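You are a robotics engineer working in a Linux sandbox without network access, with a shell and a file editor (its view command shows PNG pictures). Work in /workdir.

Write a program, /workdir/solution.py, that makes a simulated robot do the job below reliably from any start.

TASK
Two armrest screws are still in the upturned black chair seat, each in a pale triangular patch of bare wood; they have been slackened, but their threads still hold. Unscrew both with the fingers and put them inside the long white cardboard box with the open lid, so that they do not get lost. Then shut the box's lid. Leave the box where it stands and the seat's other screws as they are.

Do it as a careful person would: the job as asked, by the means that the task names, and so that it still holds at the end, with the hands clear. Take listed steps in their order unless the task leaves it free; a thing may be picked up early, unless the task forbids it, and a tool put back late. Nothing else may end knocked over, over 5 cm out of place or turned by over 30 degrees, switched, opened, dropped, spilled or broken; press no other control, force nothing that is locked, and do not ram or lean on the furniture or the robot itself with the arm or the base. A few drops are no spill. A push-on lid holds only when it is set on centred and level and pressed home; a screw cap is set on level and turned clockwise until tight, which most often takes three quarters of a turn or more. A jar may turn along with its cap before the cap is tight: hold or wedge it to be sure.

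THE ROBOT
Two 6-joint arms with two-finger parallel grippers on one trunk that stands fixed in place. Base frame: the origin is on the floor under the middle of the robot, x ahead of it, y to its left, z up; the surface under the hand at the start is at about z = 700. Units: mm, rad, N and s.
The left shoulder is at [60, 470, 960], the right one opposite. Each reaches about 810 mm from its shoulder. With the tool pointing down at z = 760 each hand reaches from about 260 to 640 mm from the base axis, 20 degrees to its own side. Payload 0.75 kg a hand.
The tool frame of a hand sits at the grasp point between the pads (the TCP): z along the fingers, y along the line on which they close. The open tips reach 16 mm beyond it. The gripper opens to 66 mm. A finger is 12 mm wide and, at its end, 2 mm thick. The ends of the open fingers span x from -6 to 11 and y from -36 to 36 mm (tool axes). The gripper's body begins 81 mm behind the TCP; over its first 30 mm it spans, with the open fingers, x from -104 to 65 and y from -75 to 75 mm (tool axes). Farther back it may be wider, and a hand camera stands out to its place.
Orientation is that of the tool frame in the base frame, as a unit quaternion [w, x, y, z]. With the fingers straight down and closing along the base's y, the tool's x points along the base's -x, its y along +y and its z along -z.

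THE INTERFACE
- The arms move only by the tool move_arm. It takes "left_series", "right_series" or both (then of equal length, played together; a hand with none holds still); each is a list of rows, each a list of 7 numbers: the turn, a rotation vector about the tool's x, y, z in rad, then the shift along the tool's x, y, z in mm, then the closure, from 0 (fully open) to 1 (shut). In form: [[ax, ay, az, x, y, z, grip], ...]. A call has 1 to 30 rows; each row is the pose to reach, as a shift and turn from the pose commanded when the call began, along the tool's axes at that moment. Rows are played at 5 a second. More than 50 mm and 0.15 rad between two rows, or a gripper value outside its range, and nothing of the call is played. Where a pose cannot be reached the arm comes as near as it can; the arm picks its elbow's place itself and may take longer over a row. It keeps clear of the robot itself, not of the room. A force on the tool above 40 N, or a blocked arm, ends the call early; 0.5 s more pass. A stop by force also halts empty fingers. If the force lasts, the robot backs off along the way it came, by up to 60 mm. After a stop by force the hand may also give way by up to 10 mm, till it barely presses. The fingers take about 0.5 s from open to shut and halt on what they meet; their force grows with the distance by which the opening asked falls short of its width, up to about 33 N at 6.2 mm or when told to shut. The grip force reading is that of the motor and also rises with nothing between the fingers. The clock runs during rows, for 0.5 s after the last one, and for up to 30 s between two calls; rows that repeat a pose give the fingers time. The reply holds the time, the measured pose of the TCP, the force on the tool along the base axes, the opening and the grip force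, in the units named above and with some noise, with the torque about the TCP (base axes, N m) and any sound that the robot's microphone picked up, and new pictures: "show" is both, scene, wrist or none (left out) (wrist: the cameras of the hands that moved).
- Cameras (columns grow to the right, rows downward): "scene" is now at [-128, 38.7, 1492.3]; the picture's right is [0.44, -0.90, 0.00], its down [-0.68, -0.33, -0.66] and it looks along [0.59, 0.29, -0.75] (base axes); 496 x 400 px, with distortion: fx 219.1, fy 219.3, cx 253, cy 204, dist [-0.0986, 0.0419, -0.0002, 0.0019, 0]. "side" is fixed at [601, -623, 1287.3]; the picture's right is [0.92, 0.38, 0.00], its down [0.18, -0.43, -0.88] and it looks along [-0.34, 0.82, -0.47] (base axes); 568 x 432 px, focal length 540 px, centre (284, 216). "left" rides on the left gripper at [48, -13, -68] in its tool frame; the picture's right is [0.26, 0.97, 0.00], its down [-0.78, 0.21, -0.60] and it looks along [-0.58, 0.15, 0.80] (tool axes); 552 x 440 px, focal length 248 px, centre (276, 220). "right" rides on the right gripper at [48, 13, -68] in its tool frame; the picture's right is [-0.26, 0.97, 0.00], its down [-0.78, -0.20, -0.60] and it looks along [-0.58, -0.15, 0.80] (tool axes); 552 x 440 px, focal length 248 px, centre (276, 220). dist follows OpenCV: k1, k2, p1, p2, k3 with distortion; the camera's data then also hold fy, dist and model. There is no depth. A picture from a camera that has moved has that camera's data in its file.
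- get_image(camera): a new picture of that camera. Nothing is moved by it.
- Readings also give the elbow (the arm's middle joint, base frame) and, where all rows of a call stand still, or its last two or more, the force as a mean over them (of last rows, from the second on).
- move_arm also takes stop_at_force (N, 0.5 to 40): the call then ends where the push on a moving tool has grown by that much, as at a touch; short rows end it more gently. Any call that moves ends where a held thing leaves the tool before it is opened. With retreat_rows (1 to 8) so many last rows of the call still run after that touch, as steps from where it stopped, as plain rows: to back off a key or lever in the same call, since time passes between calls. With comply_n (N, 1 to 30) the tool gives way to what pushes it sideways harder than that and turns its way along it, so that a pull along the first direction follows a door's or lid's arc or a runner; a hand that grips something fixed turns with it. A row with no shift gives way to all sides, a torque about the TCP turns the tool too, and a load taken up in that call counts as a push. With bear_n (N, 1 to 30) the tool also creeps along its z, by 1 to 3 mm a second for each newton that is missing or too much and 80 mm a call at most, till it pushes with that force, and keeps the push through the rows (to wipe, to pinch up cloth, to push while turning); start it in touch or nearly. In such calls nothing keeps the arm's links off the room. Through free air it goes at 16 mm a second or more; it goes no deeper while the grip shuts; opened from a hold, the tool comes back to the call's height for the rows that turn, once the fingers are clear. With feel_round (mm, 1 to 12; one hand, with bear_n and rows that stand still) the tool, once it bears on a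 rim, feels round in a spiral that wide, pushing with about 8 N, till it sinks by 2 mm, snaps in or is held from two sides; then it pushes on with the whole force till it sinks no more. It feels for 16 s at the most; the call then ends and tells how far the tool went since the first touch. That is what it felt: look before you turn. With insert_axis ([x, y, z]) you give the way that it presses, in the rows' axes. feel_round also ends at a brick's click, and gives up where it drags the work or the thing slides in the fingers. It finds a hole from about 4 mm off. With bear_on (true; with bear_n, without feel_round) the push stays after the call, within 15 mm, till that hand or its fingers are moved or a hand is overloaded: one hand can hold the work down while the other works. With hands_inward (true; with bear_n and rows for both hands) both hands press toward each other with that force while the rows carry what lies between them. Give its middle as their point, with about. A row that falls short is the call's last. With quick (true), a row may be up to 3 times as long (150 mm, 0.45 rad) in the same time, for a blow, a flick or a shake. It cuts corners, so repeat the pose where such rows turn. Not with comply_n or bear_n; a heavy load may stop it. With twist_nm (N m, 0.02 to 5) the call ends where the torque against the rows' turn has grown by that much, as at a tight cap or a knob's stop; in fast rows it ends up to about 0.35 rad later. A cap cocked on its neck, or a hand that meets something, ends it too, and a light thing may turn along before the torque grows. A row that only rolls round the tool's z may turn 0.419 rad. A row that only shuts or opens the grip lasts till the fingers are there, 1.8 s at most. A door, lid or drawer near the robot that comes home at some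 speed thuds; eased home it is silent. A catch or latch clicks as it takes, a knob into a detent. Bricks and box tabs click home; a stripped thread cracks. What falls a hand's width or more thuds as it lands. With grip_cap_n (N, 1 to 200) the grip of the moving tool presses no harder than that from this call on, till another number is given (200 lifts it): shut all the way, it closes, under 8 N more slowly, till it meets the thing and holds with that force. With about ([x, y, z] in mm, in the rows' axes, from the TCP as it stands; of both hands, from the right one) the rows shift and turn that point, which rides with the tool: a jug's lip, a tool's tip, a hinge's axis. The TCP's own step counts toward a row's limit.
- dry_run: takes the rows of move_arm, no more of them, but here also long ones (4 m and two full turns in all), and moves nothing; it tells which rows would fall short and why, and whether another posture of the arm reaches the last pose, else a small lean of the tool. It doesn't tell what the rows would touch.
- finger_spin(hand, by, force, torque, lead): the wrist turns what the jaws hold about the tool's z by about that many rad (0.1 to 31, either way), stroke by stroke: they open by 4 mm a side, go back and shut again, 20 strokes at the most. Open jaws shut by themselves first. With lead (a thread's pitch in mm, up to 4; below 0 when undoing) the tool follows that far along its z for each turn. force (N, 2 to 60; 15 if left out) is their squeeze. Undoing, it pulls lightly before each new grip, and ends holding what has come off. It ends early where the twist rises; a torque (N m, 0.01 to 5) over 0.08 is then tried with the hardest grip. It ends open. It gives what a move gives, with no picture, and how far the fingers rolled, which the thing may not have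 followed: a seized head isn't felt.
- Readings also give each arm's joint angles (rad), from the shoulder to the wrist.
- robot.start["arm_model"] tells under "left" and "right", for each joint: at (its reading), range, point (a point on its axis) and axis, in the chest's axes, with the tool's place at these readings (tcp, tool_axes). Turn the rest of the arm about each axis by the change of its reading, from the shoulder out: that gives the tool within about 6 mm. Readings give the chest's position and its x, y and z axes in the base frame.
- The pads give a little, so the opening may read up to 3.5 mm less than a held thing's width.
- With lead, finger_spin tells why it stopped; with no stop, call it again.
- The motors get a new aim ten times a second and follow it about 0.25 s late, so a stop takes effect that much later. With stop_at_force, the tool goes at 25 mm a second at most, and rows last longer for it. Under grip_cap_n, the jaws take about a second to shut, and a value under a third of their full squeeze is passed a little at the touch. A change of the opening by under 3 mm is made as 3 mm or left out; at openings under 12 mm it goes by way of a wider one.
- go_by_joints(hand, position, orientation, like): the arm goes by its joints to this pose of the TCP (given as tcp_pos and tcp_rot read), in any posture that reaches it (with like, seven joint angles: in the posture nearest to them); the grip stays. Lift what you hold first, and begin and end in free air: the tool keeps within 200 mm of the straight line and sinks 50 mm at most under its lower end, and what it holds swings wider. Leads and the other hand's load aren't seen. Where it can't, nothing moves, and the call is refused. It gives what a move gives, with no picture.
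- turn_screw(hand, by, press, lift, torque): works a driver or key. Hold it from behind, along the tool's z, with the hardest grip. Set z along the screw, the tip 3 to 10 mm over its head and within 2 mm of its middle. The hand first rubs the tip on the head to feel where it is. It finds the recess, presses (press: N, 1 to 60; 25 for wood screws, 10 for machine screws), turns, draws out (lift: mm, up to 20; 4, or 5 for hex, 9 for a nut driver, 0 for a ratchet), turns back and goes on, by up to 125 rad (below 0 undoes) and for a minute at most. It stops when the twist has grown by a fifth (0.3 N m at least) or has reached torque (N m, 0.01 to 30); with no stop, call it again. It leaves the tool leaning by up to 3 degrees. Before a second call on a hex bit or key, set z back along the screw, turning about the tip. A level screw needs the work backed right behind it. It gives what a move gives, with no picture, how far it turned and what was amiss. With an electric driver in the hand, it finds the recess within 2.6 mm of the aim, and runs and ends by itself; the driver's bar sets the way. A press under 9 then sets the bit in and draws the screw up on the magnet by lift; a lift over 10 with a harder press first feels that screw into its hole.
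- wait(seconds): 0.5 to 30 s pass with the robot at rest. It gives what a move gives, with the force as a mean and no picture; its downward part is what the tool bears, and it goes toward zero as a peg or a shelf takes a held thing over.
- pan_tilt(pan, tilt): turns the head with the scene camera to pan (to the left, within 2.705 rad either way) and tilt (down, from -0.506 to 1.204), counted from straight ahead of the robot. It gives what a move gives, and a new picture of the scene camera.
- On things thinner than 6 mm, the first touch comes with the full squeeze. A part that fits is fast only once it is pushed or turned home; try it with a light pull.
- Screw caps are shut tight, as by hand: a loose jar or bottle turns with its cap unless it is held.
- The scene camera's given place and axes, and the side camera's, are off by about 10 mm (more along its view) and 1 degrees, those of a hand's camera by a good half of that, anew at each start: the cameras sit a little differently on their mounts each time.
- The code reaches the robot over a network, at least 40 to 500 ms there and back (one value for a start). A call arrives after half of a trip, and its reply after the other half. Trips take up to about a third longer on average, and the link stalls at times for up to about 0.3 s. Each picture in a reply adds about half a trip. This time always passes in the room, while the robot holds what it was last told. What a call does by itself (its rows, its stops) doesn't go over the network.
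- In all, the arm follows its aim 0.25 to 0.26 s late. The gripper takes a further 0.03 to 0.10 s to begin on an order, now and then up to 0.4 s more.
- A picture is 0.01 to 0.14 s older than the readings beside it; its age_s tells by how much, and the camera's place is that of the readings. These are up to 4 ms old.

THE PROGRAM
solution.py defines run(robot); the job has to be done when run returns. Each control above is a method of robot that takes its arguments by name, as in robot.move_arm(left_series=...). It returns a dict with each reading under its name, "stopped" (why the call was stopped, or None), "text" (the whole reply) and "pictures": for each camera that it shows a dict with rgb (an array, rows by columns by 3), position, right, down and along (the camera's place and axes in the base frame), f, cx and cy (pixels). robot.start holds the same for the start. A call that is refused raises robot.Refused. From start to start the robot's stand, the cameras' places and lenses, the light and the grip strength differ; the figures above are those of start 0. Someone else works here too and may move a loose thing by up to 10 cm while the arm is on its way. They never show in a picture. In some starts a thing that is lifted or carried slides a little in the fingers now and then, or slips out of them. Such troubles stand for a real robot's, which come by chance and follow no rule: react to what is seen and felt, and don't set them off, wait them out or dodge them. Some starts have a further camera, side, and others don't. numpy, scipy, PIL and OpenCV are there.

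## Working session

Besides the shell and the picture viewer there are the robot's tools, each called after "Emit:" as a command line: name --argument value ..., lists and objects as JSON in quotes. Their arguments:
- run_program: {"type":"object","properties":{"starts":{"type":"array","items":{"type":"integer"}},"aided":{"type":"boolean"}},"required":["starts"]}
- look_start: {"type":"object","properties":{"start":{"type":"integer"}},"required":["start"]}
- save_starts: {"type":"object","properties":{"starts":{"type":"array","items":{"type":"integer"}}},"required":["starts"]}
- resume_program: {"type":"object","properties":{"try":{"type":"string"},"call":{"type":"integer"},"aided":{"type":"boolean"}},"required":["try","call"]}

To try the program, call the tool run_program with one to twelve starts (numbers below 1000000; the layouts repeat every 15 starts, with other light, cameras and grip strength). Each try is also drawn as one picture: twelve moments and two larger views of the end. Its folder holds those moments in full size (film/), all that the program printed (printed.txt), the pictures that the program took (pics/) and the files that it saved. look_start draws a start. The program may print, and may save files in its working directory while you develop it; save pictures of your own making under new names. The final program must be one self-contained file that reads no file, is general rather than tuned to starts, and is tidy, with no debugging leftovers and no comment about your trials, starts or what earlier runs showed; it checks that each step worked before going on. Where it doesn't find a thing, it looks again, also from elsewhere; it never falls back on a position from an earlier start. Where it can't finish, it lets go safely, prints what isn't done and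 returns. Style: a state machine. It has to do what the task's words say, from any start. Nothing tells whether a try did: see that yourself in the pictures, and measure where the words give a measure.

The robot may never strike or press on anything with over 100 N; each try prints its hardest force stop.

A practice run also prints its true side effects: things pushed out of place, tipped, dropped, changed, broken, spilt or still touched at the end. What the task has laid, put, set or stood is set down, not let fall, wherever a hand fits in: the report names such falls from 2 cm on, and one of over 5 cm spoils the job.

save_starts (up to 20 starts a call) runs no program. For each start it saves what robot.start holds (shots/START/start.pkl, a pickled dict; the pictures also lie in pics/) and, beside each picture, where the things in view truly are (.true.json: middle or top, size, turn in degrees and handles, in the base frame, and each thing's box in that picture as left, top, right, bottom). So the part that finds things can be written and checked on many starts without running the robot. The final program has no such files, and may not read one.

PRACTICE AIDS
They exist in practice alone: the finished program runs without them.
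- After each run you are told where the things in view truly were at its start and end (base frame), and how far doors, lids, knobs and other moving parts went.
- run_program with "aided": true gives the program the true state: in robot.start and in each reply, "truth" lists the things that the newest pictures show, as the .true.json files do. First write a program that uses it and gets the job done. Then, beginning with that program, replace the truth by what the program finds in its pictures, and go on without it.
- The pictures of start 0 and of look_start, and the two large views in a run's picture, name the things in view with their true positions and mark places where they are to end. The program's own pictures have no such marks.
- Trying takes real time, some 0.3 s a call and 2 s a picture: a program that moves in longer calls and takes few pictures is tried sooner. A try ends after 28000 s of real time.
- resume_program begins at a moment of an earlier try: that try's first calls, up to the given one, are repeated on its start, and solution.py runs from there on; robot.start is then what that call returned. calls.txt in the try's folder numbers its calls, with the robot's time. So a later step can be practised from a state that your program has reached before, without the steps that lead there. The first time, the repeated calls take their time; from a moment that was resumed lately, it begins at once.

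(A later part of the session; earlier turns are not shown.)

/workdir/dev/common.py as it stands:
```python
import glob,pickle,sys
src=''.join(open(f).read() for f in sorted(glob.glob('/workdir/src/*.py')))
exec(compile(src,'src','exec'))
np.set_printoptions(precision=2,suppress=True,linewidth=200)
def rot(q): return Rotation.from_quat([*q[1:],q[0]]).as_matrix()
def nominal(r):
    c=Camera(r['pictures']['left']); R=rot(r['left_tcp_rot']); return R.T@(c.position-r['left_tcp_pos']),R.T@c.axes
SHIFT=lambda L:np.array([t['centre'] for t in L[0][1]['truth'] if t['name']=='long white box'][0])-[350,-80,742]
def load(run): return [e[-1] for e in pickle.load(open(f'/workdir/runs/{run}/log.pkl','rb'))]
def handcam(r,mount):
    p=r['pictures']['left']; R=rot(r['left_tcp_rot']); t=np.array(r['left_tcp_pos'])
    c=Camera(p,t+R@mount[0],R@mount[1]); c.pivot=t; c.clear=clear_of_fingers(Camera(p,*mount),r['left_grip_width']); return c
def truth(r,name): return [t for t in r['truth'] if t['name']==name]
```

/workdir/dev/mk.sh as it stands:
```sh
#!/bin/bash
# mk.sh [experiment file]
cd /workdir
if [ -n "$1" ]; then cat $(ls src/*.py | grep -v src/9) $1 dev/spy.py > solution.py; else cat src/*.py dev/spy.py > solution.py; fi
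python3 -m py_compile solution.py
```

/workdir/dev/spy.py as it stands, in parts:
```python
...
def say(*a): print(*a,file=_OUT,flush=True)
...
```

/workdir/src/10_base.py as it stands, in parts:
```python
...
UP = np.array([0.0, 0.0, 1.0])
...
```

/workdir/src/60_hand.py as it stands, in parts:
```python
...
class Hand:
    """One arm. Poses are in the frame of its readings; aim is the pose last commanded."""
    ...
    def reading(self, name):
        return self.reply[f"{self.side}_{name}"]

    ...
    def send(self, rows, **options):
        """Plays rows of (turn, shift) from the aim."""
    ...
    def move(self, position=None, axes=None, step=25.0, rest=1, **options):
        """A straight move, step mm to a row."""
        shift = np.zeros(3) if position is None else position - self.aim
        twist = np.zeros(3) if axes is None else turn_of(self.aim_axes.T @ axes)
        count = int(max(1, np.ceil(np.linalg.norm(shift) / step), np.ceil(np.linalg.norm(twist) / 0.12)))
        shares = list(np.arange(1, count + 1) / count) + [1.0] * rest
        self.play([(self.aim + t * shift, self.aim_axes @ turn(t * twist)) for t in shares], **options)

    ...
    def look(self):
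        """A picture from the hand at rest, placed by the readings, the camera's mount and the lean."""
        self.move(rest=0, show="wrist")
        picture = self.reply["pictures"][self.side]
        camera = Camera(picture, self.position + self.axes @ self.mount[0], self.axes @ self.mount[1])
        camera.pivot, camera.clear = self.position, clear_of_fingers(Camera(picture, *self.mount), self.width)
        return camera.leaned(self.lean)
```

```bash
cd /workdir && ls runs; for r in 007 008 009 010; do for d in runs/${r}_*; do echo == $d; ls $d | tr '\n' ' '; echo; (cat $d/out.txt 2>/dev/null || cat $d/printed.txt) | grep -v '^  #' | cut -c1-200 | tail -32; done; done
```

```text
002_start0
003_start0
004_start0
004_start1
004_start10
004_start14
004_start2
004_start3
004_start4
004_start5
004_start6
004_start7
004_start8
004_start9
005_start0
005_start14
005_start3
005_start9
006_start0
006_start14
007_start0
007_start9
008_start9
009_start9
010_start9
011_start0
011_start9
012_start9
013_start9
014_start9
015_start9
== runs/007_start0
calls.txt film film.png keep.pkl log.pkl out.txt pics printed.txt solution.py 
[ 33.4 -14.9 -58.5]
head [289.6 201.  772.3]
see [288.5 199.  772.3] 5.522415265027741 0.9201676845550537 off [-0.1 -0.9 -4.3]
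pull 0.0 [1.1 3.6] [3.9, -5.7, -10.4] [([463.0, 246.0, 728.0], -90.0, 0), ([285.0, 197.0, 766.0], -103.0, 1), ([287.0, 310.0, 762.0], -90.0, 0)]
[([463.0, 246.0, 728.0], -90.0, 0), ([283.0, 200.0, 790.0], -103.0, 1), ([287.0, 310.0, 762.0], -90.0, 0)]
z 800 [([463.0, 246.0, 728.0], -90.0, 0), ([280.0, -79.0, 787.0], 112.0, 7), ([287.0, 310.0, 762.0], -90.0, 0)]
z 760 [([463.0, 246.0, 728.0], -90.0, 0), ([280.0, -80.0, 747.0], 112.0, 11), ([287.0, 310.0, 762.0], -90.0, 0)]
z 735 [([463.0, 246.0, 728.0], -90.0, 0), ([281.0, -81.0, 722.0], 112.0, 11), ([287.0, 310.0, 762.0], -90.0, 0)]
[([463.0, 246.0, 728.0], -90.0, 0), ([279.0, -81.0, 714.0], 112.0, 0), ([287.0, 310.0, 762.0], -90.0, 0)]
[([463.0, 246.0, 728.0], -90.0, 0), ([279.0, -81.0, 714.0], 113.0, 0), ([287.0, 310.0, 762.0], -90.0, 0)]
head [287.7 315.7 772.4]
see [287.1 313.2 772.4] -15.982514815668429 1.3348374366760254 off [-1.7 -1.1 -6.2]
see [286.9 313.  772.4] -16.531879614205295 1.3293933868408203 off [-0.7  0.3 -5.7]
pull 0.0 [0.4 3.6] [0.3, -1.6, -10.7] [([463.0, 246.0, 728.0], -90.0, 0), ([284.0, 312.0, 765.0], -91.0, 9)]
[([463.0, 246.0, 728.0], -90.0, 0), ([282.0, 313.0, 791.0], -92.0, 9)]
z 800 [([463.0, 246.0, 728.0], -90.0, 0), ([296.0, -79.0, 787.0], 106.0, 20), ([279.0, -81.0, 714.0], 113.0, 0)]
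z 760 [([463.0, 246.0, 728.0], -90.0, 0), ([296.0, -81.0, 750.0], 107.0, 20), ([279.0, -81.0, 714.0], 113.0, 0)]
z 735 [([463.0, 246.0, 728.0], -90.0, 0), ([294.0, -79.0, 718.0], 107.0, 20), ([279.0, -81.0, 714.0], 113.0, 0)]
[([463.0, 246.0, 728.0], -90.0, 0), ([279.0, -81.0, 714.0], 113.0, 0), ([301.0, -77.0, 709.0], 104.0, 76)]
[([463.0, 246.0, 728.0], -90.0, 0), ([279.0, -81.0, 714.0], 113.0, 0), ([301.0, -77.0, 709.0], 104.0, 76)]
150 [([350.0, 22.0, 821.0], 141.3, None), ([350.0, -82.0, 742.0], None, 0.0)]
130 [([350.0, 10.0, 832.0], 125.8, None), ([350.0, -82.0, 742.0], None, 0.0)]
110 [([350.0, -10.0, 842.0], 104.6, None), ([350.0, -82.0, 742.0], None, 0.0)]
90 [([350.0, -29.0, 844.0], 86.0, None), ([350.0, -82.0, 742.0], None, 0.0)]
70 [([350.0, -45.0, 840.0], 69.9, None), ([350.0, -82.0, 742.0], None, 0.0)]
50 [([350.0, -84.0, 785.0], -0.0, None), ([350.0, -82.0, 742.0], None, 0.0)]
30 [([350.0, -84.0, 785.0], -0.0, None), ([350.0, -82.0, 742.0], None, 0.0)]
15 [([350.0, -84.0, 785.0], -0.0, None), ([350.0, -82.0, 742.0], None, 0.0)]
5 [([350.0, -84.0, 785.0], -0.0, None), ([350.0, -82.0, 742.0], None, 0.0)]
[([350.0, -84.0, 785.0], -0.0), ([350.0, -82.0, 742.0], None)]
== runs/007_start9
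calls.txt film film.png keep.pkl log.pkl out.txt pics printed.txt solution.py 
[ 42.5  -8.7 -56.4]
head [337.5 293.6 772.2]
see [335.8 293.9 772.2] 10.209391777007028 1.0058250427246094 off [-0.  -0.1 -4.4]
pull 0.0 [0.4 3.2] [5.1, -3.5, -10.2] [([512.0, 346.0, 728.0], -90.0, 0), ([335.0, 296.0, 765.0], -90.0, 1), ([336.0, 410.0, 762.0], -90.0, 0)]
[([512.0, 346.0, 728.0], -90.0, 0), ([331.0, 298.0, 789.0], -90.0, 0), ([336.0, 410.0, 762.0], -90.0, 0)]
z 800 [([512.0, 346.0, 728.0], -90.0, 0), ([335.0, 27.0, 785.0], 109.0, 8), ([336.0, 410.0, 762.0], -90.0, 0)]
z 760 [([512.0, 346.0, 728.0], -90.0, 0), ([335.0, 26.0, 745.0], 109.0, 8), ([336.0, 410.0, 762.0], -90.0, 0)]
z 735 [([512.0, 346.0, 728.0], -90.0, 0), ([332.0, 29.0, 718.0], 110.0, 9), ([336.0, 410.0, 762.0], -90.0, 0)]
[([512.0, 346.0, 728.0], -90.0, 0), ([331.0, 29.0, 714.0], 110.0, 0), ([336.0, 410.0, 762.0], -90.0, 0)]
[([512.0, 346.0, 728.0], -90.0, 0), ([331.0, 29.0, 714.0], 110.0, 0), ([336.0, 410.0, 762.0], -90.0, 0)]
head [337.3 410.4 772.8]
see [336.1 410.2 772.8] -15.630081153717255 1.1794354915618896 off [-0.2 -0.1 -4.5]
pull 0.0 [2.  6.3] [3.2, -1.2, -11.4] [([512.0, 346.0, 728.0], -90.0, 0), ([336.0, 411.0, 769.0], -75.0, 0), ([331.0, 29.0, 714.0], 110.0, 0)]
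[([512.0, 346.0, 728.0], -90.0, 0), ([334.0, 411.0, 793.0], -74.0, 1), ([331.0, 29.0, 714.0], 110.0, 0)]
z 800 [([512.0, 346.0, 728.0], -90.0, 0), ([361.0, 25.0, 788.0], 105.0, 7), ([331.0, 29.0, 714.0], 110.0, 0)]
z 760 [([512.0, 346.0, 728.0], -90.0, 0), ([360.0, 26.0, 746.0], 104.0, 7), ([331.0, 29.0, 714.0], 110.0, 0)]
z 735 [([512.0, 346.0, 728.0], -90.0, 0), ([359.0, 27.0, 721.0], 104.0, 8), ([331.0, 29.0, 714.0], 110.0, 0)]
[([512.0, 346.0, 728.0], -90.0, 0), ([358.0, 27.0, 714.0], 105.0, 0), ([331.0, 29.0, 714.0], 110.0, 0)]
[([512.0, 346.0, 728.0], -90.0, 0), ([358.0, 27.0, 714.0], 105.0, 0), ([331.0, 29.0, 714.0], 110.0, 0)]
150 [([400.0, 122.0, 822.0], 140.1, None), ([400.0, 19.0, 742.0], None, 0.0)]
130 [([400.0, 111.0, 833.0], 125.4, None), ([400.0, 19.0, 742.0], None, 0.0)]
110 [([400.0, 94.0, 841.0], 106.8, None), ([400.0, 19.0, 742.0], None, 0.0)]
90 [([400.0, 73.0, 844.0], 86.2, None), ([400.0, 19.0, 742.0], None, 0.0)]
70 [([400.0, 54.0, 839.0], 67.5, None), ([400.0, 19.0, 742.0], None, 0.0)]
50 [([400.0, 17.0, 785.0], -0.0, None), ([400.0, 19.0, 742.0], None, 0.0)]
30 [([400.0, 17.0, 785.0], -0.0, None), ([400.0, 19.0, 742.0], None, 0.0)]
15 [([400.0, 17.0, 785.0], -0.0, None), ([400.0, 19.0, 742.0], None, 0.0)]
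5 [([400.0, 17.0, 785.0], -0.0, None), ([400.0, 19.0, 742.0], None, 0.0)]
[([400.0, 17.0, 785.0], -0.0), ([400.0, 19.0, 742.0], None)]
== runs/008_start9
calls.txt film film.png keep.pkl log.pkl out.txt pics printed.txt solution.py 
start [([513.0, 346.0, 728.0], -90.0, 0), ([337.0, 295.0, 762.0], -90.0, 0), ([337.0, 410.0, 762.0], -90.0, 0)]
wound [([513.0, 346.0, 728.0], -90.0, 0), ([337.0, 295.0, 762.0], -90.0, 0), ([337.0, 410.0, 762.0], -90.0, 0)]
grip [([512.0, 346.0, 728.0], -90.0, 0), ([337.0, 295.0, 762.0], -90.0, 0), ([337.0, 410.0, 762.0], -90.0, 0)]
cw 0.8 [-0.15, -0.27, 0.01] [([512.0, 346.0, 728.0], -90.0, 0), ([337.0, 295.0, 762.0], -107.0, 0), ([337.0, 410.0, 762.0], -90.0, 0)]
cw 1.6 [0.13, 0.02, 0.03] [([512.0, 346.0, 728.0], -90.0, 0), ([337.0, 295.0, 762.0], -152.0, 0), ([337.0, 410.0, 762.0], -90.0, 0)]
cw 2.4000000000000004 [0.16, 0.06, 0.07] [([512.0, 346.0, 728.0], -90.0, 0), ([336.0, 295.0, 762.0], 162.0, 0), ([337.0, 410.0, 762.0], -90.0, 0)]
cw 3.2 [-0.05, -0.13, 0.06] [([512.0, 346.0, 728.0], -90.0, 0), ([336.0, 295.0, 762.0], 116.0, 0), ([336.0, 410.0, 762.0], -90.0, 0)]
cw 4.0 [-0.06, -0.14, -0.01] [([512.0, 346.0, 728.0], -90.0, 0), ([336.0, 295.0, 761.0], 71.0, 0), ([336.0, 410.0, 762.0], -90.0, 0)]
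cw 4.800000000000001 [0.05, -0.17, 0.03] [([512.0, 346.0, 728.0], -90.0, 0), ([336.0, 295.0, 761.0], 26.0, 0), ([336.0, 410.0, 762.0], -90.0, 0)]
cw 5.6000000000000005 [-0.15, -0.28, 0.08] [([512.0, 346.0, 728.0], -90.0, 0), ([336.0, 295.0, 761.0], -20.0, 0), ([336.0, 410.0, 762.0], -90.0, 0)]
pull 3 0.10000000000002274 [0.4, -2.1, -8.2] [([512.0, 346.0, 728.0], -90.0, 0), ([336.0, 295.0, 761.0], -20.0, 0), ([336.0, 410.0, 762.0], -90.0, 0)]
pull 6 0.10000000000002274 [2.1, -0.2, -10.8] [([511.0, 347.0, 728.0], -90.0, 0), ([335.0, 297.0, 761.0], -21.0, 0), ([336.0, 412.0, 762.0], -90.0, 0)]
pull 8 0.2999999999999545 [3.5, -1.2, -13.1] [([511.0, 347.0, 728.0], -91.0, 0), ([334.0, 298.0, 761.0], -21.0, 0), ([335.0, 413.0, 762.0], -91.0, 0)]
pull 10 0.7000000000000455 [5.0, -1.3, -16.7] [([510.0, 348.0, 728.0], -91.0, 0), ([334.0, 299.0, 761.0], -21.0, 0), ([335.0, 414.0, 762.0], -91.0, 0)]
pull 12 1.0 [5.2, -1.0, -18.6] [([510.0, 348.0, 728.0], -91.0, 0), ([333.0, 300.0, 761.0], -21.0, 0), ([335.0, 415.0, 762.0], -91.0, 0)]
pull 14 1.5 [8.8, -3.1, -21.0] [([510.0, 348.0, 728.0], -91.0, 0), ([333.0, 300.0, 762.0], -22.0, 0), ([335.0, 415.0, 763.0], -91.0, 0)]
== runs/009_start9
calls.txt film film.png keep.pkl log.pkl out.txt pics printed.txt solution.py 
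start [([513.0, 346.0, 728.0], -90.0, 0), ([337.0, 295.0, 762.0], -90.0, 0), ([337.0, 410.0, 762.0], -90.0, 0)]
grip [([513.0, 346.0, 728.0], -90.0, 0), ([337.0, 295.0, 762.0], -90.0, 0), ([337.0, 410.0, 762.0], -90.0, 0)]
pull 3 0.1 [2.5, -2.9, -5.0] [([513.0, 346.0, 728.0], -90.0, 0), ([336.0, 295.0, 762.0], -90.0, 0), ([337.0, 410.0, 762.0], -90.0, 0)]
pull 5 0.5 [3.4, -3.0, -7.4] [([513.0, 346.0, 728.0], -90.0, 0), ([336.0, 295.0, 762.0], -90.0, 0), ([337.0, 410.0, 762.0], -90.0, 0)]
pull 6 1.0 [7.0, -6.3, -8.8] [([513.0, 346.0, 728.0], -90.0, 0), ([336.0, 295.0, 763.0], -90.0, 0), ([337.0, 410.0, 762.0], -90.0, 0)]
pull 7 2.0 [6.0, -5.2, -10.2] [([512.0, 346.0, 728.0], -90.0, 0), ([336.0, 295.0, 764.0], -90.0, 0), ([337.0, 410.0, 762.0], -90.0, 0)]
pull 8 2.5 [7.8, -4.9, -10.2] [([512.0, 346.0, 728.0], -90.0, 0), ([335.0, 296.0, 764.0], -90.0, 0), ([337.0, 410.0, 762.0], -90.0, 0)]
pull 9 3.0 [7.0, -4.3, -9.4] [([512.0, 346.0, 728.0], -90.0, 0), ([335.0, 296.0, 765.0], -90.0, 0), ([337.0, 410.0, 762.0], -90.0, 0)]
pull 10 4.3 [6.2, -4.2, -9.0] [([512.0, 346.0, 728.0], -90.0, 0), ([334.0, 297.0, 766.0], -89.0, 2), ([337.0, 410.0, 762.0], -90.0, 0)]
pull 11 4.9 [6.7, -3.6, -10.4] [([512.0, 346.0, 728.0], -90.0, 0), ([334.0, 297.0, 767.0], -89.0, 2), ([337.0, 410.0, 762.0], -90.0, 0)]
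pull 12 5.2 [3.6, -2.0, -9.4] [([512.0, 346.0, 728.0], -90.0, 0), ([334.0, 297.0, 767.0], -89.0, 2), ([337.0, 410.0, 762.0], -90.0, 0)]
back [([512.0, 346.0, 728.0], -90.0, 0), ([339.0, 294.0, 765.0], -89.0, 3), ([337.0, 410.0, 762.0], -90.0, 0)]
again 3 0.0 [4.4, -0.9, 6.1] [([512.0, 346.0, 728.0], -90.0, 0), ([338.0, 294.0, 765.0], -89.0, 4), ([337.0, 410.0, 762.0], -90.0, 0)]
again 5 -0.1 [4.0, -3.5, -2.3] [([512.0, 346.0, 728.0], -90.0, 0), ([337.0, 295.0, 765.0], -89.0, 5), ([337.0, 410.0, 762.0], -90.0, 0)]
again 6 -0.6 [4.0, -0.7, -0.4] [([512.0, 346.0, 728.0], -90.0, 0), ([335.0, 296.0, 765.0], -89.0, 4), ([337.0, 410.0, 762.0], -90.0, 0)]
again 7 -0.7 [2.6, -0.6, -1.7] [([512.0, 346.0, 728.0], -90.0, 0), ([335.0, 296.0, 765.0], -89.0, 4), ([337.0, 410.0, 762.0], -90.0, 0)]
again 8 -0.6 [4.3, -1.3, -4.3] [([512.0, 346.0, 728.0], -90.0, 0), ([335.0, 296.0, 765.0], -89.0, 4), ([337.0, 410.0, 762.0], -90.0, 0)]
again 9 -0.3 [1.9, -0.7, -4.8] [([512.0, 346.0, 728.0], -90.0, 0), ([334.0, 296.0, 765.0], -89.0, 7), ([337.0, 410.0, 762.0], -90.0, 0)]
again 10 0.0 [3.1, -0.3, -4.4] [([512.0, 346.0, 728.0], -90.0, 0), ([334.0, 297.0, 765.0], -89.0, 7), ([337.0, 410.0, 762.0], -90.0, 0)]
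again 11 0.3 [3.7, -3.3, -5.0] [([512.0, 346.0, 728.0], -90.0, 0), ([334.0, 297.0, 766.0], -89.0, 7), ([337.0, 410.0, 762.0], -90.0, 0)]
again 12 0.5 [3.1, -0.2, -6.0] [([512.0, 346.0, 728.0], -90.0, 0), ([333.0, 297.0, 766.0], -89.0, 7), ([337.0, 410.0, 762.0], -90.0, 0)]
down [([512.0, 346.0, 728.0], -90.0, 0), ([336.0, 295.0, 764.0], -88.0, 1), ([336.0, 410.0, 762.0], -90.0, 0)]
open [([512.0, 346.0, 728.0], -90.0, 0), ([330.0, 293.0, 760.0], -85.0, 71), ([336.0, 410.0, 762.0], -90.0, 0)]
== runs/010_start9
calls.txt film film.png keep.pkl log.pkl out.txt pics printed.txt solution.py 
grip 11.1 [([513.0, 346.0, 728.0], -90.0, 0), ([337.0, 295.0, 762.0], -90.0, 0), ([337.0, 410.0, 762.0], -90.0, 0)]
cw [([513.0, 346.0, 728.0], -90.0, 0), ([337.0, 295.0, 762.0], -177.0, 0), ([337.0, 410.0, 762.0], -90.0, 0)]
pull0 6 0.6 [3.2, -1.0, -12.3] [([511.0, 347.0, 728.0], -90.0, 0), ([335.0, 297.0, 762.0], -177.0, 0), ([336.0, 412.0, 762.0], -90.0, 0)]
pull0 10 0.8 [8.1, -2.5, -17.4] [([511.0, 347.0, 728.0], -91.0, 0), ([334.0, 298.0, 762.0], -177.0, 0), ([335.0, 413.0, 762.0], -91.0, 0)]
pull1 6 0.4 [2.4, 1.2, -14.5] [([510.0, 347.0, 728.0], -91.0, 0), ([334.0, 299.0, 762.0], -161.0, 0), ([335.0, 414.0, 762.0], -91.0, 0)]
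pull1 10 0.8 [4.8, 1.4, -17.3] [([510.0, 348.0, 728.0], -91.0, 0), ([333.0, 300.0, 762.0], -161.0, 0), ([335.0, 415.0, 762.0], -91.0, 0)]
pull2 6 0.3 [0.2, 3.1, -11.8] [([510.0, 348.0, 728.0], -91.0, 0), ([333.0, 299.0, 762.0], -139.0, 0), ([335.0, 414.0, 762.0], -91.0, 0)]
pull2 10 0.7 [3.2, 1.9, -16.7] [([509.0, 348.0, 728.0], -91.0, 0), ([333.0, 300.0, 762.0], -139.0, 0), ([334.0, 415.0, 762.0], -91.0, 0)]
pull3 6 0.3 [0.9, 3.9, -11.2] [([510.0, 348.0, 728.0], -91.0, 0), ([333.0, 299.0, 762.0], -113.0, 0), ([334.0, 414.0, 762.0], -91.0, 0)]
pull3 10 1.0 [1.4, 1.5, -16.2] [([509.0, 348.0, 728.0], -91.0, 0), ([333.0, 299.0, 762.0], -114.0, 0), ([334.0, 414.0, 762.0], -91.0, 0)]
pull4 6 0.2 [-2.0, 3.7, -8.9] [([510.0, 347.0, 728.0], -91.0, 0), ([333.0, 299.0, 762.0], -92.0, 0), ([334.0, 414.0, 762.0], -91.0, 0)]
pull4 10 0.6 [1.7, 0.9, -16.8] [([509.0, 348.0, 728.0], -91.0, 0), ([332.0, 299.0, 762.0], -92.0, 0), ([334.0, 414.0, 762.0], -91.0, 0)]
pull5 6 0.7 [-0.4, 3.5, -5.9] [([509.0, 347.0, 728.0], -91.0, 0), ([333.0, 298.0, 763.0], -67.0, 1), ([334.0, 414.0, 762.0], -91.0, 0)]
pull5 10 2.8 [1.9, 0.3, -9.5] [([509.0, 347.0, 728.0], -91.0, 0), ([332.0, 298.0, 765.0], -67.0, 1), ([334.0, 414.0, 762.0], -91.0, 0)]
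```

```bash
cd /workdir && tail -75 runs/006_start0/solution.py | head -60 | cut -c1-200; grep -v '^  #' runs/006_start0/out.txt | cut -c1-200 | head -40; cat dev/e8.py | cut -c1-220
```

```text
def run(robot):
    T=robot.start['truth']
    sh=np.array([t for t in T if t['name']=='long white box'][0]['centre'])-[350,-80,742]
    L,R=Hand(robot,'left'),Hand(robot,'right')
    R.move(np.array([300,-330,1050.]),DOWN)
    L.move(np.array([340,-40,950.])+sh,DOWN)
    shots=[]
    for w in (66,40):
        L.open_to(w); shots.append((L.look().picture,L.width))
    L.mount=fit_mount(shots,*L.mount); say(L.mount[0])
    H=np.array([286.8,310,772])+sh
    L.move(H+[0,0,170]); L.move(H+[0,0,70]); L.settle()
    obs=[]
    for a in (0,1.5,-3):
        L.roll(a); c=L.look(); px,an,sc=find_cross(c,H,25); obs.append((c,px)); say(c.on_level(px,772),sc)
    H=tri(obs); say('head',H)
    L.open_to(26)
    L.move(H+[0,0,30],step=10); L.settle()
    obs=[]
    for a in (0,L.wrist+2.9):
        L.roll(a); c=L.look(); px,an,sc=find_cross(c,H,10); obs.append((c,px)); say(c.on_level(px,H[2]),sc)
    L.roll(-1.5); c=L.look(); px,an,sc=find_cross(c,H,10); obs.append((c,px)); L.roll(1.5)
    H=tri(obs); say('head',H)
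    for k in range(7):
        for it in range(3):
            L.move(H+[0,0,5],step=4); L.settle()
            c=L.look(); px,an,sc=find_cross(c,H,8); Hn=c.on_level(px,H[2]); say('see',Hn,np.degrees(an),sc,'off',Hn-L.position)
            H=Hn
            if np.linalg.norm((H-L.position)[:2])<1.2: break
        L.open_to(0,rows=5,grip_cap_n=25)
        c=L.look(); px,an,sc=find_cross(c,H,8); say('gripped',c.on_level(px,H[2]),np.degrees(an),sc)
        for j in range(4):
            L.roll(-1.44,rise=.25)
        c=L.look(); px,an,sc=find_cross(c,H,8); say('turned',c.on_level(px,H[2]),np.degrees(an),sc)
        if L.width<4: say('lost'); break
        a0=L.aim.copy(); z0=L.position[2]
        for dz in (6,10,13):
            L.move(a0+[0,0,dz],step=4,rest=2); say('pull',dz,L.position[2]-z0)
        c=L.look(); say([t for t in L.reply['truth'] if t['name']=='armrest screw'])
        if L.position[2]-z0>5.5:
            L.move(a0+[0,0,40],step=5); L.look();  say([t for t in L.reply['truth'] if t['name']=='armrest screw']); break
        L.move(a0,step=5,rest=2)
        L.open_to(26)
        L.roll(L.wrist+2.9)
        H[2]+=.9
import pickle as _pk, sys as _sys, traceback as _tb
np.set_printoptions(precision=1,suppress=True,linewidth=200)
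_OUT=open('out.txt','w'); _LOG=[]; _KEEP=[]
def say(*a): print(*a,file=_OUT,flush=True)
def keep(tag,*a): _KEEP.append((tag,len(_LOG))+a)
class Spy:
    def __init__(s,robot): s._r=robot; s.start=robot.start; s.Refused=robot.Refused; _LOG.append(('start',{},robot.start))
    def __getattr__(s,n):
        f=getattr(s._r,n)
        def g(**kw):
            r=f(**kw); _LOG.append((n,kw,r))
            fr=_sys._getframe(1); names=[]
            while fr and len(names)<6:
                if fr.f_code.co_name not in('send','play','run','_run','<module>'): names.append(fr.f_code.co_name)
                if fr.f_code.co_name=='_run': break
[ 33.4 -15.  -58.4]
[287.7 316.2 772. ] 1.30122709274292
[287.4 316.1 772. ] 1.245162010192871
[287.8 316.8 772. ] 1.4393932819366455
head [287.6 316.3 772.6]
[286.9 314.1 772.6] 1.4110698699951172
[286.8 314.7 772.6] 1.5582265853881836
head [286.5 314.3 772. ]
see [286.5 313.5 772. ] -18.198887215743362 1.2133259773254395 off [ 1.4 -8.4 -6.8]
see [286.6 313.6 772. ] -18.132062976137536 1.2304630279541016 off [-0.3 -7.7 -7.8]
see [286.6 313.8 772. ] -18.21044458059009 1.3808326721191406 off [-1.2 -7.2 -8.6]
gripped [288.1 319.1 772. ] -18.4119807459638 1.1079754829406738
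turned [287.5 320.8 772. ] 43.033648556876216 1.0698938369750977
pull 6 3.3999999999999773
pull 10 7.100000000000023
pull 13 9.799999999999955
[{'name': 'armrest screw', 'centre': [285.0, 321.0, 772.0], 'size': [13.0, 13.0, 20.0], 'yaw': -120.0, 'tilt': 2, 'foot_top_z': [762.0, 782.0]}]
[{'name': 'armrest screw', 'centre': [283.0, 322.0, 799.0], 'size': [13.0, 13.0, 20.0], 'yaw': -120.0, 'tilt': 2, 'foot_top_z': [789.0, 809.0]}]
def scr(L): return [(t['centre'],t['yaw'],t['tilt']) for t in L.reply['truth'] if t['name'] in('armrest screw','chair seat')]
def pull(L,steps,tag):
    a0=L.aim.copy(); z0=L.position[2]
    for dz in steps:
        L.move(a0+[0,0,dz],step=2,rest=2); L.look(); say(tag,dz,round(L.position[2]-z0,1),L.reading('force'),scr(L))
    return a0
def run(robot):
    L=Hand(robot,'left'); L.closure=1-26/66
    L.look(); say('start',scr(L))
    L.open_to(0,rows=5,grip_cap_n=25); L.look(); say('grip',scr(L))
    a0=pull(L,(3,5,6,7,8,9,10,11,12),'pull')
    L.move(a0,step=2); L.settle(); L.look(); say('back',scr(L))
    a0=pull(L,(3,5,6,7,8,9,10,11,12),'again')
    L.move(a0-[0,0,8],step=2); L.look(); say('down',scr(L))
    L.move(a0,step=2); L.settle(); L.open_to(26); L.look(); say('open',scr(L))
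```

```bash
cd /workdir && cat dev/t7.py; python3 dev/t7.py 2>&1 | tail -30
```

```text
exec(open('/workdir/dev/common.py').read())
for run in sys.argv[1:]:
    L=pickle.load(open(f'runs/{run}/log.pkl','rb'))
    def near(i,p,step):
        while 0<=i<len(L):
            r=L[i][-1]
            c=[t for t in (r.get('truth') or []) if t['name']=='armrest screw' and np.hypot(*(np.array(t['centre'])-p)[:2])<30]
            if c: return c[0]
            i+=step
    for i,e in enumerate(L):
        if len(e)==3 and 'grip_cap_n' in e[1]:
            r=e[2]; R=rot(r['left_tcp_rot']); p=np.array(r['left_tcp_pos']); a=np.degrees(np.arctan2(R[1,1],R[0,1]))
            b=near(i-1,p,-1); g=near(i,p,1); n=near(i+1,p,1); r2=L[i+1][-1]
            print(run,i,'w',r['left_grip_width'],'f',r['left_finger_force'],'z',p[2],'closing dir %.0f'%a,'yaw',b['yaw'],g['yaw'],n['yaw'],'rel60 %.0f'%((a-b['yaw'])%60),'next w',r2['left_grip_width'],'dq %.2f'%(r2['left_joint angles'][-1]-r['left_joint angles'][-1]))
```

```bash
cd /workdir && cat > dev/e12.py <<'E'
def scr(L):
    return [(t['centre'],t['yaw'],t['tilt']) for t in L.reply['truth'] if t['name'] in('armrest screw',) and np.hypot(*(np.array(t['centre'])-L.position)[:2])<30]
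def rep(L,tag): print(tag,round(L.wrist,2),L.position,L.width,L.reading('finger_force'),L.reading('force'),L.reading('ft_torque'),scr(L))
def spin(L,rate,n,rise=0):
    L.send([(np.array([0,0,rate*k]),np.array([0,0,-rise*k/n])) for k in list(range(1,n+1))+[n]]); rep(L,f'{rate}x{n}')
def run(robot):
    L=Hand(robot,'left'); L.closure=1
    try:
        L.look(); rep(L,'look')
        spin(L,-.1,12); spin(L,-.1,12); spin(L,-.15,8); spin(L,-.2,6);  spin(L,-.3,3)
    except Trouble as t: print(t); rep(L,'lost')
E
dev/mk.sh dev/e12.py; python3 dev/t7.py 011_start9 011_start0
```

```text
011_start9 34 w 11.1 f 23.8 z 777.8 closing dir -108 yaw -90.0 -90.0 -87.0 rel60 42 next w 0.0 dq 1.55
011_start9 64 w 10.9 f 23.5 z 776.9 closing dir -107 yaw -87.0 -87.0 -124.0 rel60 40 next w 10.9 dq 5.70
011_start9 116 w 12.3 f 20.9 z 778.2 closing dir -90 yaw -90.0 -90.0 -87.0 rel60 0 next w 0.0 dq 3.44
011_start9 143 w 12.2 f 21.0 z 778.3 closing dir -88 yaw -87.0 -87.0 -88.0 rel60 59 next w 0.0 dq 2.27
011_start9 171 w 12.3 f 21.8 z 777.7 closing dir -88 yaw -88.0 -87.0 -87.0 rel60 0 next w 0.0 dq 4.28
011_start9 199 w 12.2 f 22.7 z 778.3 closing dir -87 yaw -87.0 -87.0 -87.0 rel60 60 next w 0.0 dq 3.36
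011_start9 227 w 12.2 f 22.2 z 777.5 closing dir -88 yaw -87.0 -87.0 -87.0 rel60 59 next w 0.0 dq 3.45
011_start9 254 w 12.2 f 21.2 z 777.3 closing dir -87 yaw -87.0 -87.0 -87.0 rel60 60 next w 0.0 dq 3.36
011_start9 283 w 12.2 f 22.1 z 777.4 closing dir -87 yaw -87.0 -86.0 -88.0 rel60 60 next w 0.0 dq 2.19
011_start9 310 w 11.2 f 18.3 z 776.6 closing dir -88 yaw -88.0 -72.0 -102.0 rel60 60 next w 11.1 dq 5.76
011_start0 35 w 11.1 f 22.6 z 778.5 closing dir -115 yaw -90.0 -91.0 -87.0 rel60 35 next w 0.0 dq 1.73
011_start0 62 w 11.1 f 19.2 z 777.8 closing dir -114 yaw -87.0 -98.0 -130.0 rel60 33 next w 11.1 dq 5.71
011_start0 111 w 12.2 f 24.1 z 776.8 closing dir -131 yaw -90.0 -90.0 -87.0 rel60 19 next w 0.0 dq 2.84
011_start0 141 w 12.0 f 24.7 z 778.1 closing dir -128 yaw -87.0 -87.0 -86.0 rel60 19 next w 0.0 dq 1.53
011_start0 168 w 12.4 f 24.2 z 777.8 closing dir -128 yaw -86.0 -86.0 -86.0 rel60 18 next w 0.0 dq 1.86
011_start0 195 w 12.4 f 24.0 z 777.7 closing dir -129 yaw -86.0 -86.0 -87.0 rel60 17 next w 0.0 dq 2.71
011_start0 224 w 12.4 f 23.3 z 777.7 closing dir -129 yaw -87.0 -87.0 -85.0 rel60 18 next w 0.0 dq 1.96
011_start0 252 w 12.6 f 24.3 z 777.0 closing dir -129 yaw -85.0 -85.0 -85.0 rel60 16 next w 0.0 dq 2.33
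011_start0 282 w 12.4 f 25.1 z 777.2 closing dir -129 yaw -85.0 -85.0 -85.0 rel60 16 next w 0.0 dq 2.14
011_start0 309 w 12.6 f 22.6 z 777.4 closing dir -130 yaw -85.0 -85.0 -84.0 rel60 15 next w 0.0 dq 2.19
011_start0 336 w 12.4 f 23.7 z 777.5 closing dir -129 yaw -84.0 -85.0 -84.0 rel60 15 next w 0.0 dq 1.99
011_start0 366 w 12.6 f 23.3 z 777.5 closing dir -130 yaw -84.0 -84.0 -85.0 rel60 14 next w 0.0 dq 1.94
011_start0 393 w 12.6 f 23.6 z 777.4 closing dir -129 yaw -85.0 -85.0 -84.0 rel60 16 next w 0.0 dq 2.90
011_start0 421 w 12.6 f 23.5 z 776.8 closing dir -129 yaw -84.0 -84.0 -84.0 rel60 15 next w 0.0 dq 2.85
```

Emit:
resume_program --try "011_start9" --call 34 --aided true

```text
start 9: the program ran to its end; ended at 71 s after 4 calls; force stops 0; side effects: arm screw is still touched; picture: runs/016_start9/film.png
truly, at the start (base frame, mm): chair seat middle [513.0, 346.0, 728.0], turned -90.0 degrees; long white box lid middle [400.0, 129.0, 814.0], turned to 150.0 degrees (shut 0.0, open 150.0); plate screw middle [443.0, 465.0, 750.0], turned -90.0 degrees; armrest screw middle [337.0, 410.0, 762.0], turned -90.0 degrees; armrest screw middle [337.0, 295.0, 762.0], turned -90.0 degrees; plate screw middle [443.0, 260.0, 750.0], turned -90.0 degrees; plate screw middle [585.0, 465.0, 750.0], turned -90.0 degrees; long white box middle [400.0, 20.0, 742.0], turned 0.0 degrees; plate screw middle [585.0, 260.0, 750.0], turned -90.0 degrees; tilt lock lever middle [616.0, 644.0, 721.0], slid to 0.0 (shut 0.0, open 20.0)
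truly, at the end (base frame, mm): chair seat middle [512.0, 345.0, 728.0], turned -90.0 degrees; long white box lid middle [400.0, 129.0, 814.0], turned to 150.0 degrees (shut 0.0, open 150.0); armrest screw middle [336.0, 294.0, 762.0], turned -89.0 degrees; plate screw middle [442.0, 259.0, 750.0], turned -90.0 degrees; armrest screw middle [336.0, 409.0, 762.0], turned -90.0 degrees; plate screw middle [442.0, 464.0, 750.0], turned -90.0 degrees; plate screw middle [584.0, 260.0, 750.0], turned -90.0 degrees; long white box middle [400.0, 20.0, 742.0], turned 0.0 degrees; plate screw middle [584.0, 465.0, 750.0], turned -90.0 degrees; tilt lock lever middle [616.0, 644.0, 721.0], slid to 0.0 (shut 0.0, open 20.0)
truly, parts that move: long white box lid turns from 0 (shut) to 150 (open) degrees: 150 at the start, 150 to 150 on the way, 150 at the end; tilt lock lever slides from 0 (shut) to 20 (open) mm: 0 at the start, 0 to 0 on the way, 0 at the end
look -2.88 [336.1 294.3 777.8] 10.9 24.5 [0.9, 0.0, 2.5] [0.24, 0.35, 0.0] [([337.0, 295.0, 762.0], -90.0, 0)]
stopped in row 11 (left hand): the held thing left the tool; the commanded pose is now the measured one
lost -1.9 [343.7 299.2 779.4] 0.0 21.6 [-2.7, 2.2, -2.8] [0.01, -0.12, -0.04] [([336.0, 294.0, 762.0], -89.0, 0)]
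```

```bash
cd /workdir && cat dev/e10.py; echo ----; awk '/^def scr/,/^import pickle/' runs/013_start9/solution.py; cat runs/013_start9/out.txt | head -8 | cut -c1-200; tail -5 runs/013_start9/calls.txt | cut -c1-250;  tail -3 runs/016_start9/calls.txt | cut -c1-250; head -3 runs/013_start9/calls.txt | cut -c1-200
```

```text
def scr(L): return [(t['centre'],t['yaw'],t['tilt']) for t in L.reply['truth'] if t['name'] in('armrest screw',)][:2]
def run(robot):
    L=Hand(robot,'left'); L.closure=1
    L.look(); say('start',scr(L))
    try:
        for k in range(14):
            L.roll(-.2); L.look(); say('ccw',round((k+1)*.2,1),L.position,L.width,L.reading('finger_force'),L.reading('force'),L.reading('ft_torque'),scr(L))
    except Trouble as t: say(t)
----
def scr(L): return [(t['centre'],t['yaw'],t['tilt']) for t in L.reply['truth'] if t['name'] in('armrest screw',)][:2]
def run(robot):
    L=Hand(robot,'left'); L.closure=1
    L.look(); say('start',scr(L))
    try:
        for k in range(14):
            L.roll(-.2); L.look(); say('ccw',round((k+1)*.2,1),L.position,L.width,L.reading('finger_force'),L.reading('force'),L.reading('ft_torque'),scr(L))
    except Trouble as t: say(t)
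import pickle as _pk, sys as _sys, traceback as _tb
  #1 67s move<look l [336.1, 294.3, 777.8] F[1 0 2] w10.9 f24 q-2.88  screw[(337, 295, 762, 0), (337, 410, 762, 0)] box[(400, 20, 742, 0)] lid[(400, 129, 814, 150.0)] seat[(513, 346, 728, 0)]
start [([337.0, 295.0, 762.0], -90.0, 0), ([337.0, 410.0, 762.0], -90.0, 0)]
  #2 69s roll l [336.4, 294.1, 777.9] F[-2  1  0] w11.4 f25 q-2.70  
  #3 70s move<look l [336.6, 294.2, 778.0] F[-3  1  0] w10.9 f24 q-2.69  screw[(336, 295, 762, 0), (337, 410, 762, 0)]
ccw 0.2 [336.6 294.2 778. ] 10.9 24.0 [-3.0, 0.9, -0.3] [0.03, -0.12, -0.06] [([336.0, 295.0, 762.0], -81.0, 0), ([337.0, 410.0, 762.0], -90.0, 0)]
  #4 71s roll l [336.6, 294.2, 778.1] F[-3  1 -1] w10.9 f24 q-2.49  
  #5 72s move<look l [336.7, 294.3, 778.2] F[-3  0  0] w10.9 f23 q-2.49  
ccw 0.4 [336.7 294.3 778.2] 10.9 23.4 [-2.7, 0.0, 0.1] [0.05, -0.06, -0.09] [([336.0, 295.0, 762.0], -69.0, 0), ([337.0, 410.0, 762.0], -90.0, 0)]
61 98.7 s move_arm
62 100.3 s move_arm
63 101.4 s move_arm
64 102.9 s move_arm
65 104.0 s move_arm
36 65.9 s get_image
37 67.2 s move_arm
38 70.6 s move_arm
1 3.8 s move_arm
2 5.2 s pan_tilt
3 7.6 s move_arm
```

```bash
cd /workdir && cat > dev/e12.py <<'E'
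def scr(L):
    return [(t['centre'],t['yaw'],t['tilt']) for t in L.reply['truth'] if t['name'] in('armrest screw',) and np.hypot(*(np.array(t['centre'])-L.position)[:2])<30]
def rep(L,tag): say(tag,L.reply['time_s'],round(L.wrist,3),L.position,L.width,L.reading('finger_force'),L.reading('force'),L.reading('ft_torque'),scr(L))
def spin(L,rate,n,rise=0,rest=0):
    L.send([(np.array([0,0,rate*k]),np.array([0,0,-rise*k/n])) for k in list(range(1,n+1))+[n]*rest],show='wrist'); rep(L,f'{rate}x{n}')
def run(robot):
    L=Hand(robot,'left'); L.closure=1
    try:
        L.look(); rep(L,'look')
        for k in range(8):
            spin(L,-.05,1)
        for k in range(3): L.look(); rep(L,'look')
        spin(L,-.3,2); spin(L,.3,2); spin(L,.1,4); spin(L,-.3,3)
    except Trouble as t: print(t); rep(L,'lost')
E
dev/mk.sh dev/e12.py
```

```text
(no output)
```

Emit:
resume_program --try "011_start9" --call 34 --aided true

```text
start 9: the program ran to its end; ended at 89 s after 18 calls; force stops 0; side effects: arm screw is still touched; picture: runs/017_start9/film.png
truly, at the start (base frame, mm): chair seat middle [513.0, 346.0, 728.0], turned -90.0 degrees; long white box lid middle [400.0, 129.0, 814.0], turned to 150.0 degrees (shut 0.0, open 150.0); plate screw middle [443.0, 465.0, 750.0], turned -90.0 degrees; armrest screw middle [337.0, 410.0, 762.0], turned -90.0 degrees; armrest screw middle [337.0, 295.0, 762.0], turned -90.0 degrees; plate screw middle [443.0, 260.0, 750.0], turned -90.0 degrees; plate screw middle [585.0, 465.0, 750.0], turned -90.0 degrees; long white box middle [400.0, 20.0, 742.0], turned 0.0 degrees; plate screw middle [585.0, 260.0, 750.0], turned -90.0 degrees; tilt lock lever middle [616.0, 644.0, 721.0], slid to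 0.0 (shut 0.0, open 20.0)
truly, at the end (base frame, mm): chair seat middle [513.0, 346.0, 728.0], turned -90.0 degrees; long white box lid middle [400.0, 129.0, 814.0], turned to 150.0 degrees (shut 0.0, open 150.0); armrest screw middle [337.0, 295.0, 762.0], turned -39.0 degrees; plate screw middle [443.0, 260.0, 750.0], turned -90.0 degrees; armrest screw middle [337.0, 410.0, 762.0], turned -90.0 degrees; plate screw middle [443.0, 465.0, 750.0], turned -90.0 degrees; plate screw middle [585.0, 260.0, 750.0], turned -90.0 degrees; long white box middle [400.0, 20.0, 742.0], turned 0.0 degrees; plate screw middle [585.0, 465.0, 750.0], turned -90.0 degrees; tilt lock lever middle [616.0, 644.0, 721.0], slid to 0.0 (shut 0.0, open 20.0)
truly, parts that move: long white box lid turns from 0 (shut) to 150 (open) degrees: 150 at the start, 150 to 150 on the way, 150 at the end; tilt lock lever slides from 0 (shut) to 20 (open) mm: 0 at the start, 0 to 0 on the way, 0 at the end
```

```bash
cd /workdir && grep -v '^  #' $(ls -d runs/* | tail -1)/out.txt | cut -c1-200
```

```text
look 67.2 -2.875 [336.1 294.3 777.8] 10.9 24.5 [0.9, 0.0, 2.5] [0.24, 0.35, 0.0] [([337.0, 295.0, 762.0], -90.0, 0)]
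-0.05x1 68.5 -2.855 [336.1 294.3 777.8] 10.9 24.1 [-2.4, 1.4, 0.7] [-0.02, -0.21, -0.24] [([337.0, 295.0, 762.0], -88.0, 0)]
-0.05x1 69.8 -2.787 [336.1 294.2 777.9] 11.1 24.1 [-3.6, 3.6, 2.3] [-0.07, -0.16, -0.18] [([337.0, 295.0, 762.0], -86.0, 0)]
-0.05x1 71.1 -2.759 [336.3 294.2 777.9] 11.2 24.1 [-5.0, 2.9, -0.6] [0.04, 0.0, -0.3] [([337.0, 295.0, 762.0], -86.0, 0)]
-0.05x1 72.5 -2.704 [336.5 294.1 777.9] 11.4 25.2 [-1.3, 0.6, 0.2] [0.16, 0.17, -0.31] [([337.0, 295.0, 762.0], -86.0, 0)]
-0.05x1 73.8 -2.632 [336.8 294.6 778.6] 10.9 23.5 [-6.8, 4.9, 0.2] [-0.16, -0.24, -0.04] [([336.0, 296.0, 763.0], -77.0, 0)]
-0.05x1 75.1 -2.581 [337.3 294.2 778.3] 10.9 23.8 [-3.5, 2.7, 0.1] [-0.22, -0.19, 0.04] [([337.0, 295.0, 762.0], -74.0, 0)]
-0.05x1 76.4 -2.534 [336.7 294.6 778.4] 10.9 24.0 [-5.1, 4.0, 0.6] [-0.22, -0.3, 0.09] [([336.0, 296.0, 763.0], -72.0, 0)]
-0.05x1 77.7 -2.482 [336.8 294.5 778.3] 10.9 24.3 [-3.2, 2.9, 0.3] [-0.19, -0.23, 0.06] [([336.0, 295.0, 762.0], -69.0, 0)]
look 79.0 -2.48 [336.7 294.5 778.3] 10.9 24.2 [-2.7, 2.3, -0.3] [-0.21, -0.26, 0.0] [([336.0, 295.0, 763.0], -68.0, 0)]
look 80.3 -2.48 [336.8 294.5 778.4] 10.9 24.2 [-2.1, 1.7, 0.4] [-0.19, -0.19, 0.0] [([336.0, 295.0, 763.0], -68.0, 0)]
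look 81.6 -2.48 [336.9 294.4 778.4] 11.1 24.4 [-2.5, 1.7, -0.4] [-0.18, -0.17, 0.04] [([337.0, 295.0, 763.0], -68.0, 0)]
-0.3x2 83.1 -1.887 [337.1 294.5 777.9] 11.1 24.4 [-1.0, 2.3, -0.3] [-0.1, -0.17, -0.05] [([337.0, 295.0, 762.0], -35.0, 0)]
0.3x2 84.8 -2.477 [336.8 294.4 777.9] 10.9 24.1 [-4.9, 2.2, 0.1] [-0.14, -0.34, 0.03] [([337.0, 295.0, 762.0], -64.0, 0)]
0.1x4 86.7 -2.869 [336.9 294.1 777.9] 11.1 24.1 [3.0, -2.3, 2.3] [0.16, 0.37, 0.14] [([337.0, 295.0, 762.0], -85.0, 0)]
-0.3x3 88.4 -1.986 [337.  294.7 777.9] 10.9 24.2 [-0.5, 1.3, 0.7] [-0.01, -0.05, -0.03] [([337.0, 295.0, 762.0], -39.0, 0)]
```

```bash
cd /workdir && python3 - <<'E'
s=open('dev/e12.py').read()
a=s.index("        for k in range(8):"); b=s.index("    except")
s=s[:a]+"""        for k in range(5): spin(L,.05,1)
        spin(L,.1,4)
        L.move(L.aim-UP*2)
        spin(L,-.1,4)
        for k in range(10): spin(L,-.07,1)
"""+s[b:]
open('dev/e12.py','w').write(s)
E
dev/mk.sh dev/e12.py; grep -h -i -o "\['[^]]*\(sound\|click\|crack\|thud\|heard\)[^]]*\]" runs/*/out.txt | sort | uniq -c
```

```text
      3 ['heard: thud']
```

Emit:
resume_program --try "011_start9" --call 116 --aided true

```text
start 9: the program ran to its end; ended at 234 s after 9 calls; force stops 0; side effects: arm screw is still touched; picture: runs/018_start9/film.png
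truly, at the start (base frame, mm): chair seat middle [513.0, 346.0, 728.0], turned -90.0 degrees; long white box lid middle [400.0, 129.0, 814.0], turned to 150.0 degrees (shut 0.0, open 150.0); plate screw middle [443.0, 465.0, 750.0], turned -90.0 degrees; armrest screw middle [337.0, 410.0, 762.0], turned -90.0 degrees; armrest screw middle [337.0, 295.0, 762.0], turned -90.0 degrees; plate screw middle [443.0, 260.0, 750.0], turned -90.0 degrees; plate screw middle [585.0, 465.0, 750.0], turned -90.0 degrees; long white box middle [400.0, 20.0, 742.0], turned 0.0 degrees; plate screw middle [585.0, 260.0, 750.0], turned -90.0 degrees; tilt lock lever middle [616.0, 644.0, 721.0], slid to 0.0 (shut 0.0, open 20.0)
truly, at the end (base frame, mm): chair seat middle [511.0, 345.0, 728.0], turned -90.0 degrees; long white box lid middle [400.0, 129.0, 814.0], turned to 150.0 degrees (shut 0.0, open 150.0); armrest screw middle [335.0, 409.0, 763.0], turned -89.0 degrees; plate screw middle [441.0, 465.0, 750.0], turned -90.0 degrees; plate screw middle [441.0, 260.0, 750.0], turned -90.0 degrees; plate screw middle [583.0, 464.0, 750.0], turned -90.0 degrees; plate screw middle [583.0, 259.0, 750.0], turned -90.0 degrees; tilt lock lever middle [616.0, 644.0, 721.0], slid to 0.0 (shut 0.0, open 20.0); long white box middle [400.0, 20.0, 742.0], turned 0.0 degrees; armrest screw middle [348.0, 8.0, 714.0], turned 111.0 degrees
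truly, parts that move: long white box lid turns from 0 (shut) to 150 (open) degrees: 150 at the start, 150 to 150 on the way, 150 at the end; tilt lock lever slides from 0 (shut) to 20 (open) mm: 0 at the start, 0 to 0 on the way, 0 at the end
the hand fell short of its aim
```

```bash
cd /workdir && grep -v '^  #' $(ls -d runs/* | tail -1)/out.txt | cut -c1-200
```

```text
look 225.4 -2.896 [334.5 409.  777.7] 12.3 20.9 [1.4, 0.6, 0.4] [0.07, 0.01, -0.04] [([335.0, 410.0, 762.0], -90.0, 0)]
0.05x1 226.7 -2.939 [334.4 408.8 777.7] 12.3 20.8 [6.7, -1.4, -0.7] [0.1, 0.24, -0.04] [([335.0, 409.0, 762.0], -92.0, 0)]
0.05x1 228.0 -2.997 [334.5 408.6 777.7] 12.3 21.2 [5.7, -0.8, -0.4] [0.17, 0.35, -0.06] [([335.0, 409.0, 762.0], -95.0, 0)]
0.05x1 229.8 -3.044 [334.  408.9 777.7] 10.9 27.6 [-2.0, 0.2, -0.5] [-0.06, -0.35, -0.05] [([335.0, 409.0, 763.0], -85.0, 1)]
0.05x1 231.2 -3.054 [334.1 408.8 777.8] 10.9 28.3 [1.8, 1.8, 0.1] [0.01, 0.21, 0.19] [([335.0, 409.0, 763.0], -86.0, 1)]
0.05x1 232.5 -3.054 [334.1 408.7 777.8] 10.9 28.4 [1.3, 1.9, 0.0] [-0.03, 0.13, 0.16] [([335.0, 409.0, 763.0], -86.0, 1)]
lost 233.9 -3.054 [334.4 408.2 777.8] 10.9 28.0 [7.1, 2.3, -0.4] [0.04, 0.35, 0.14] [([335.0, 409.0, 763.0], -89.0, 2)]
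```

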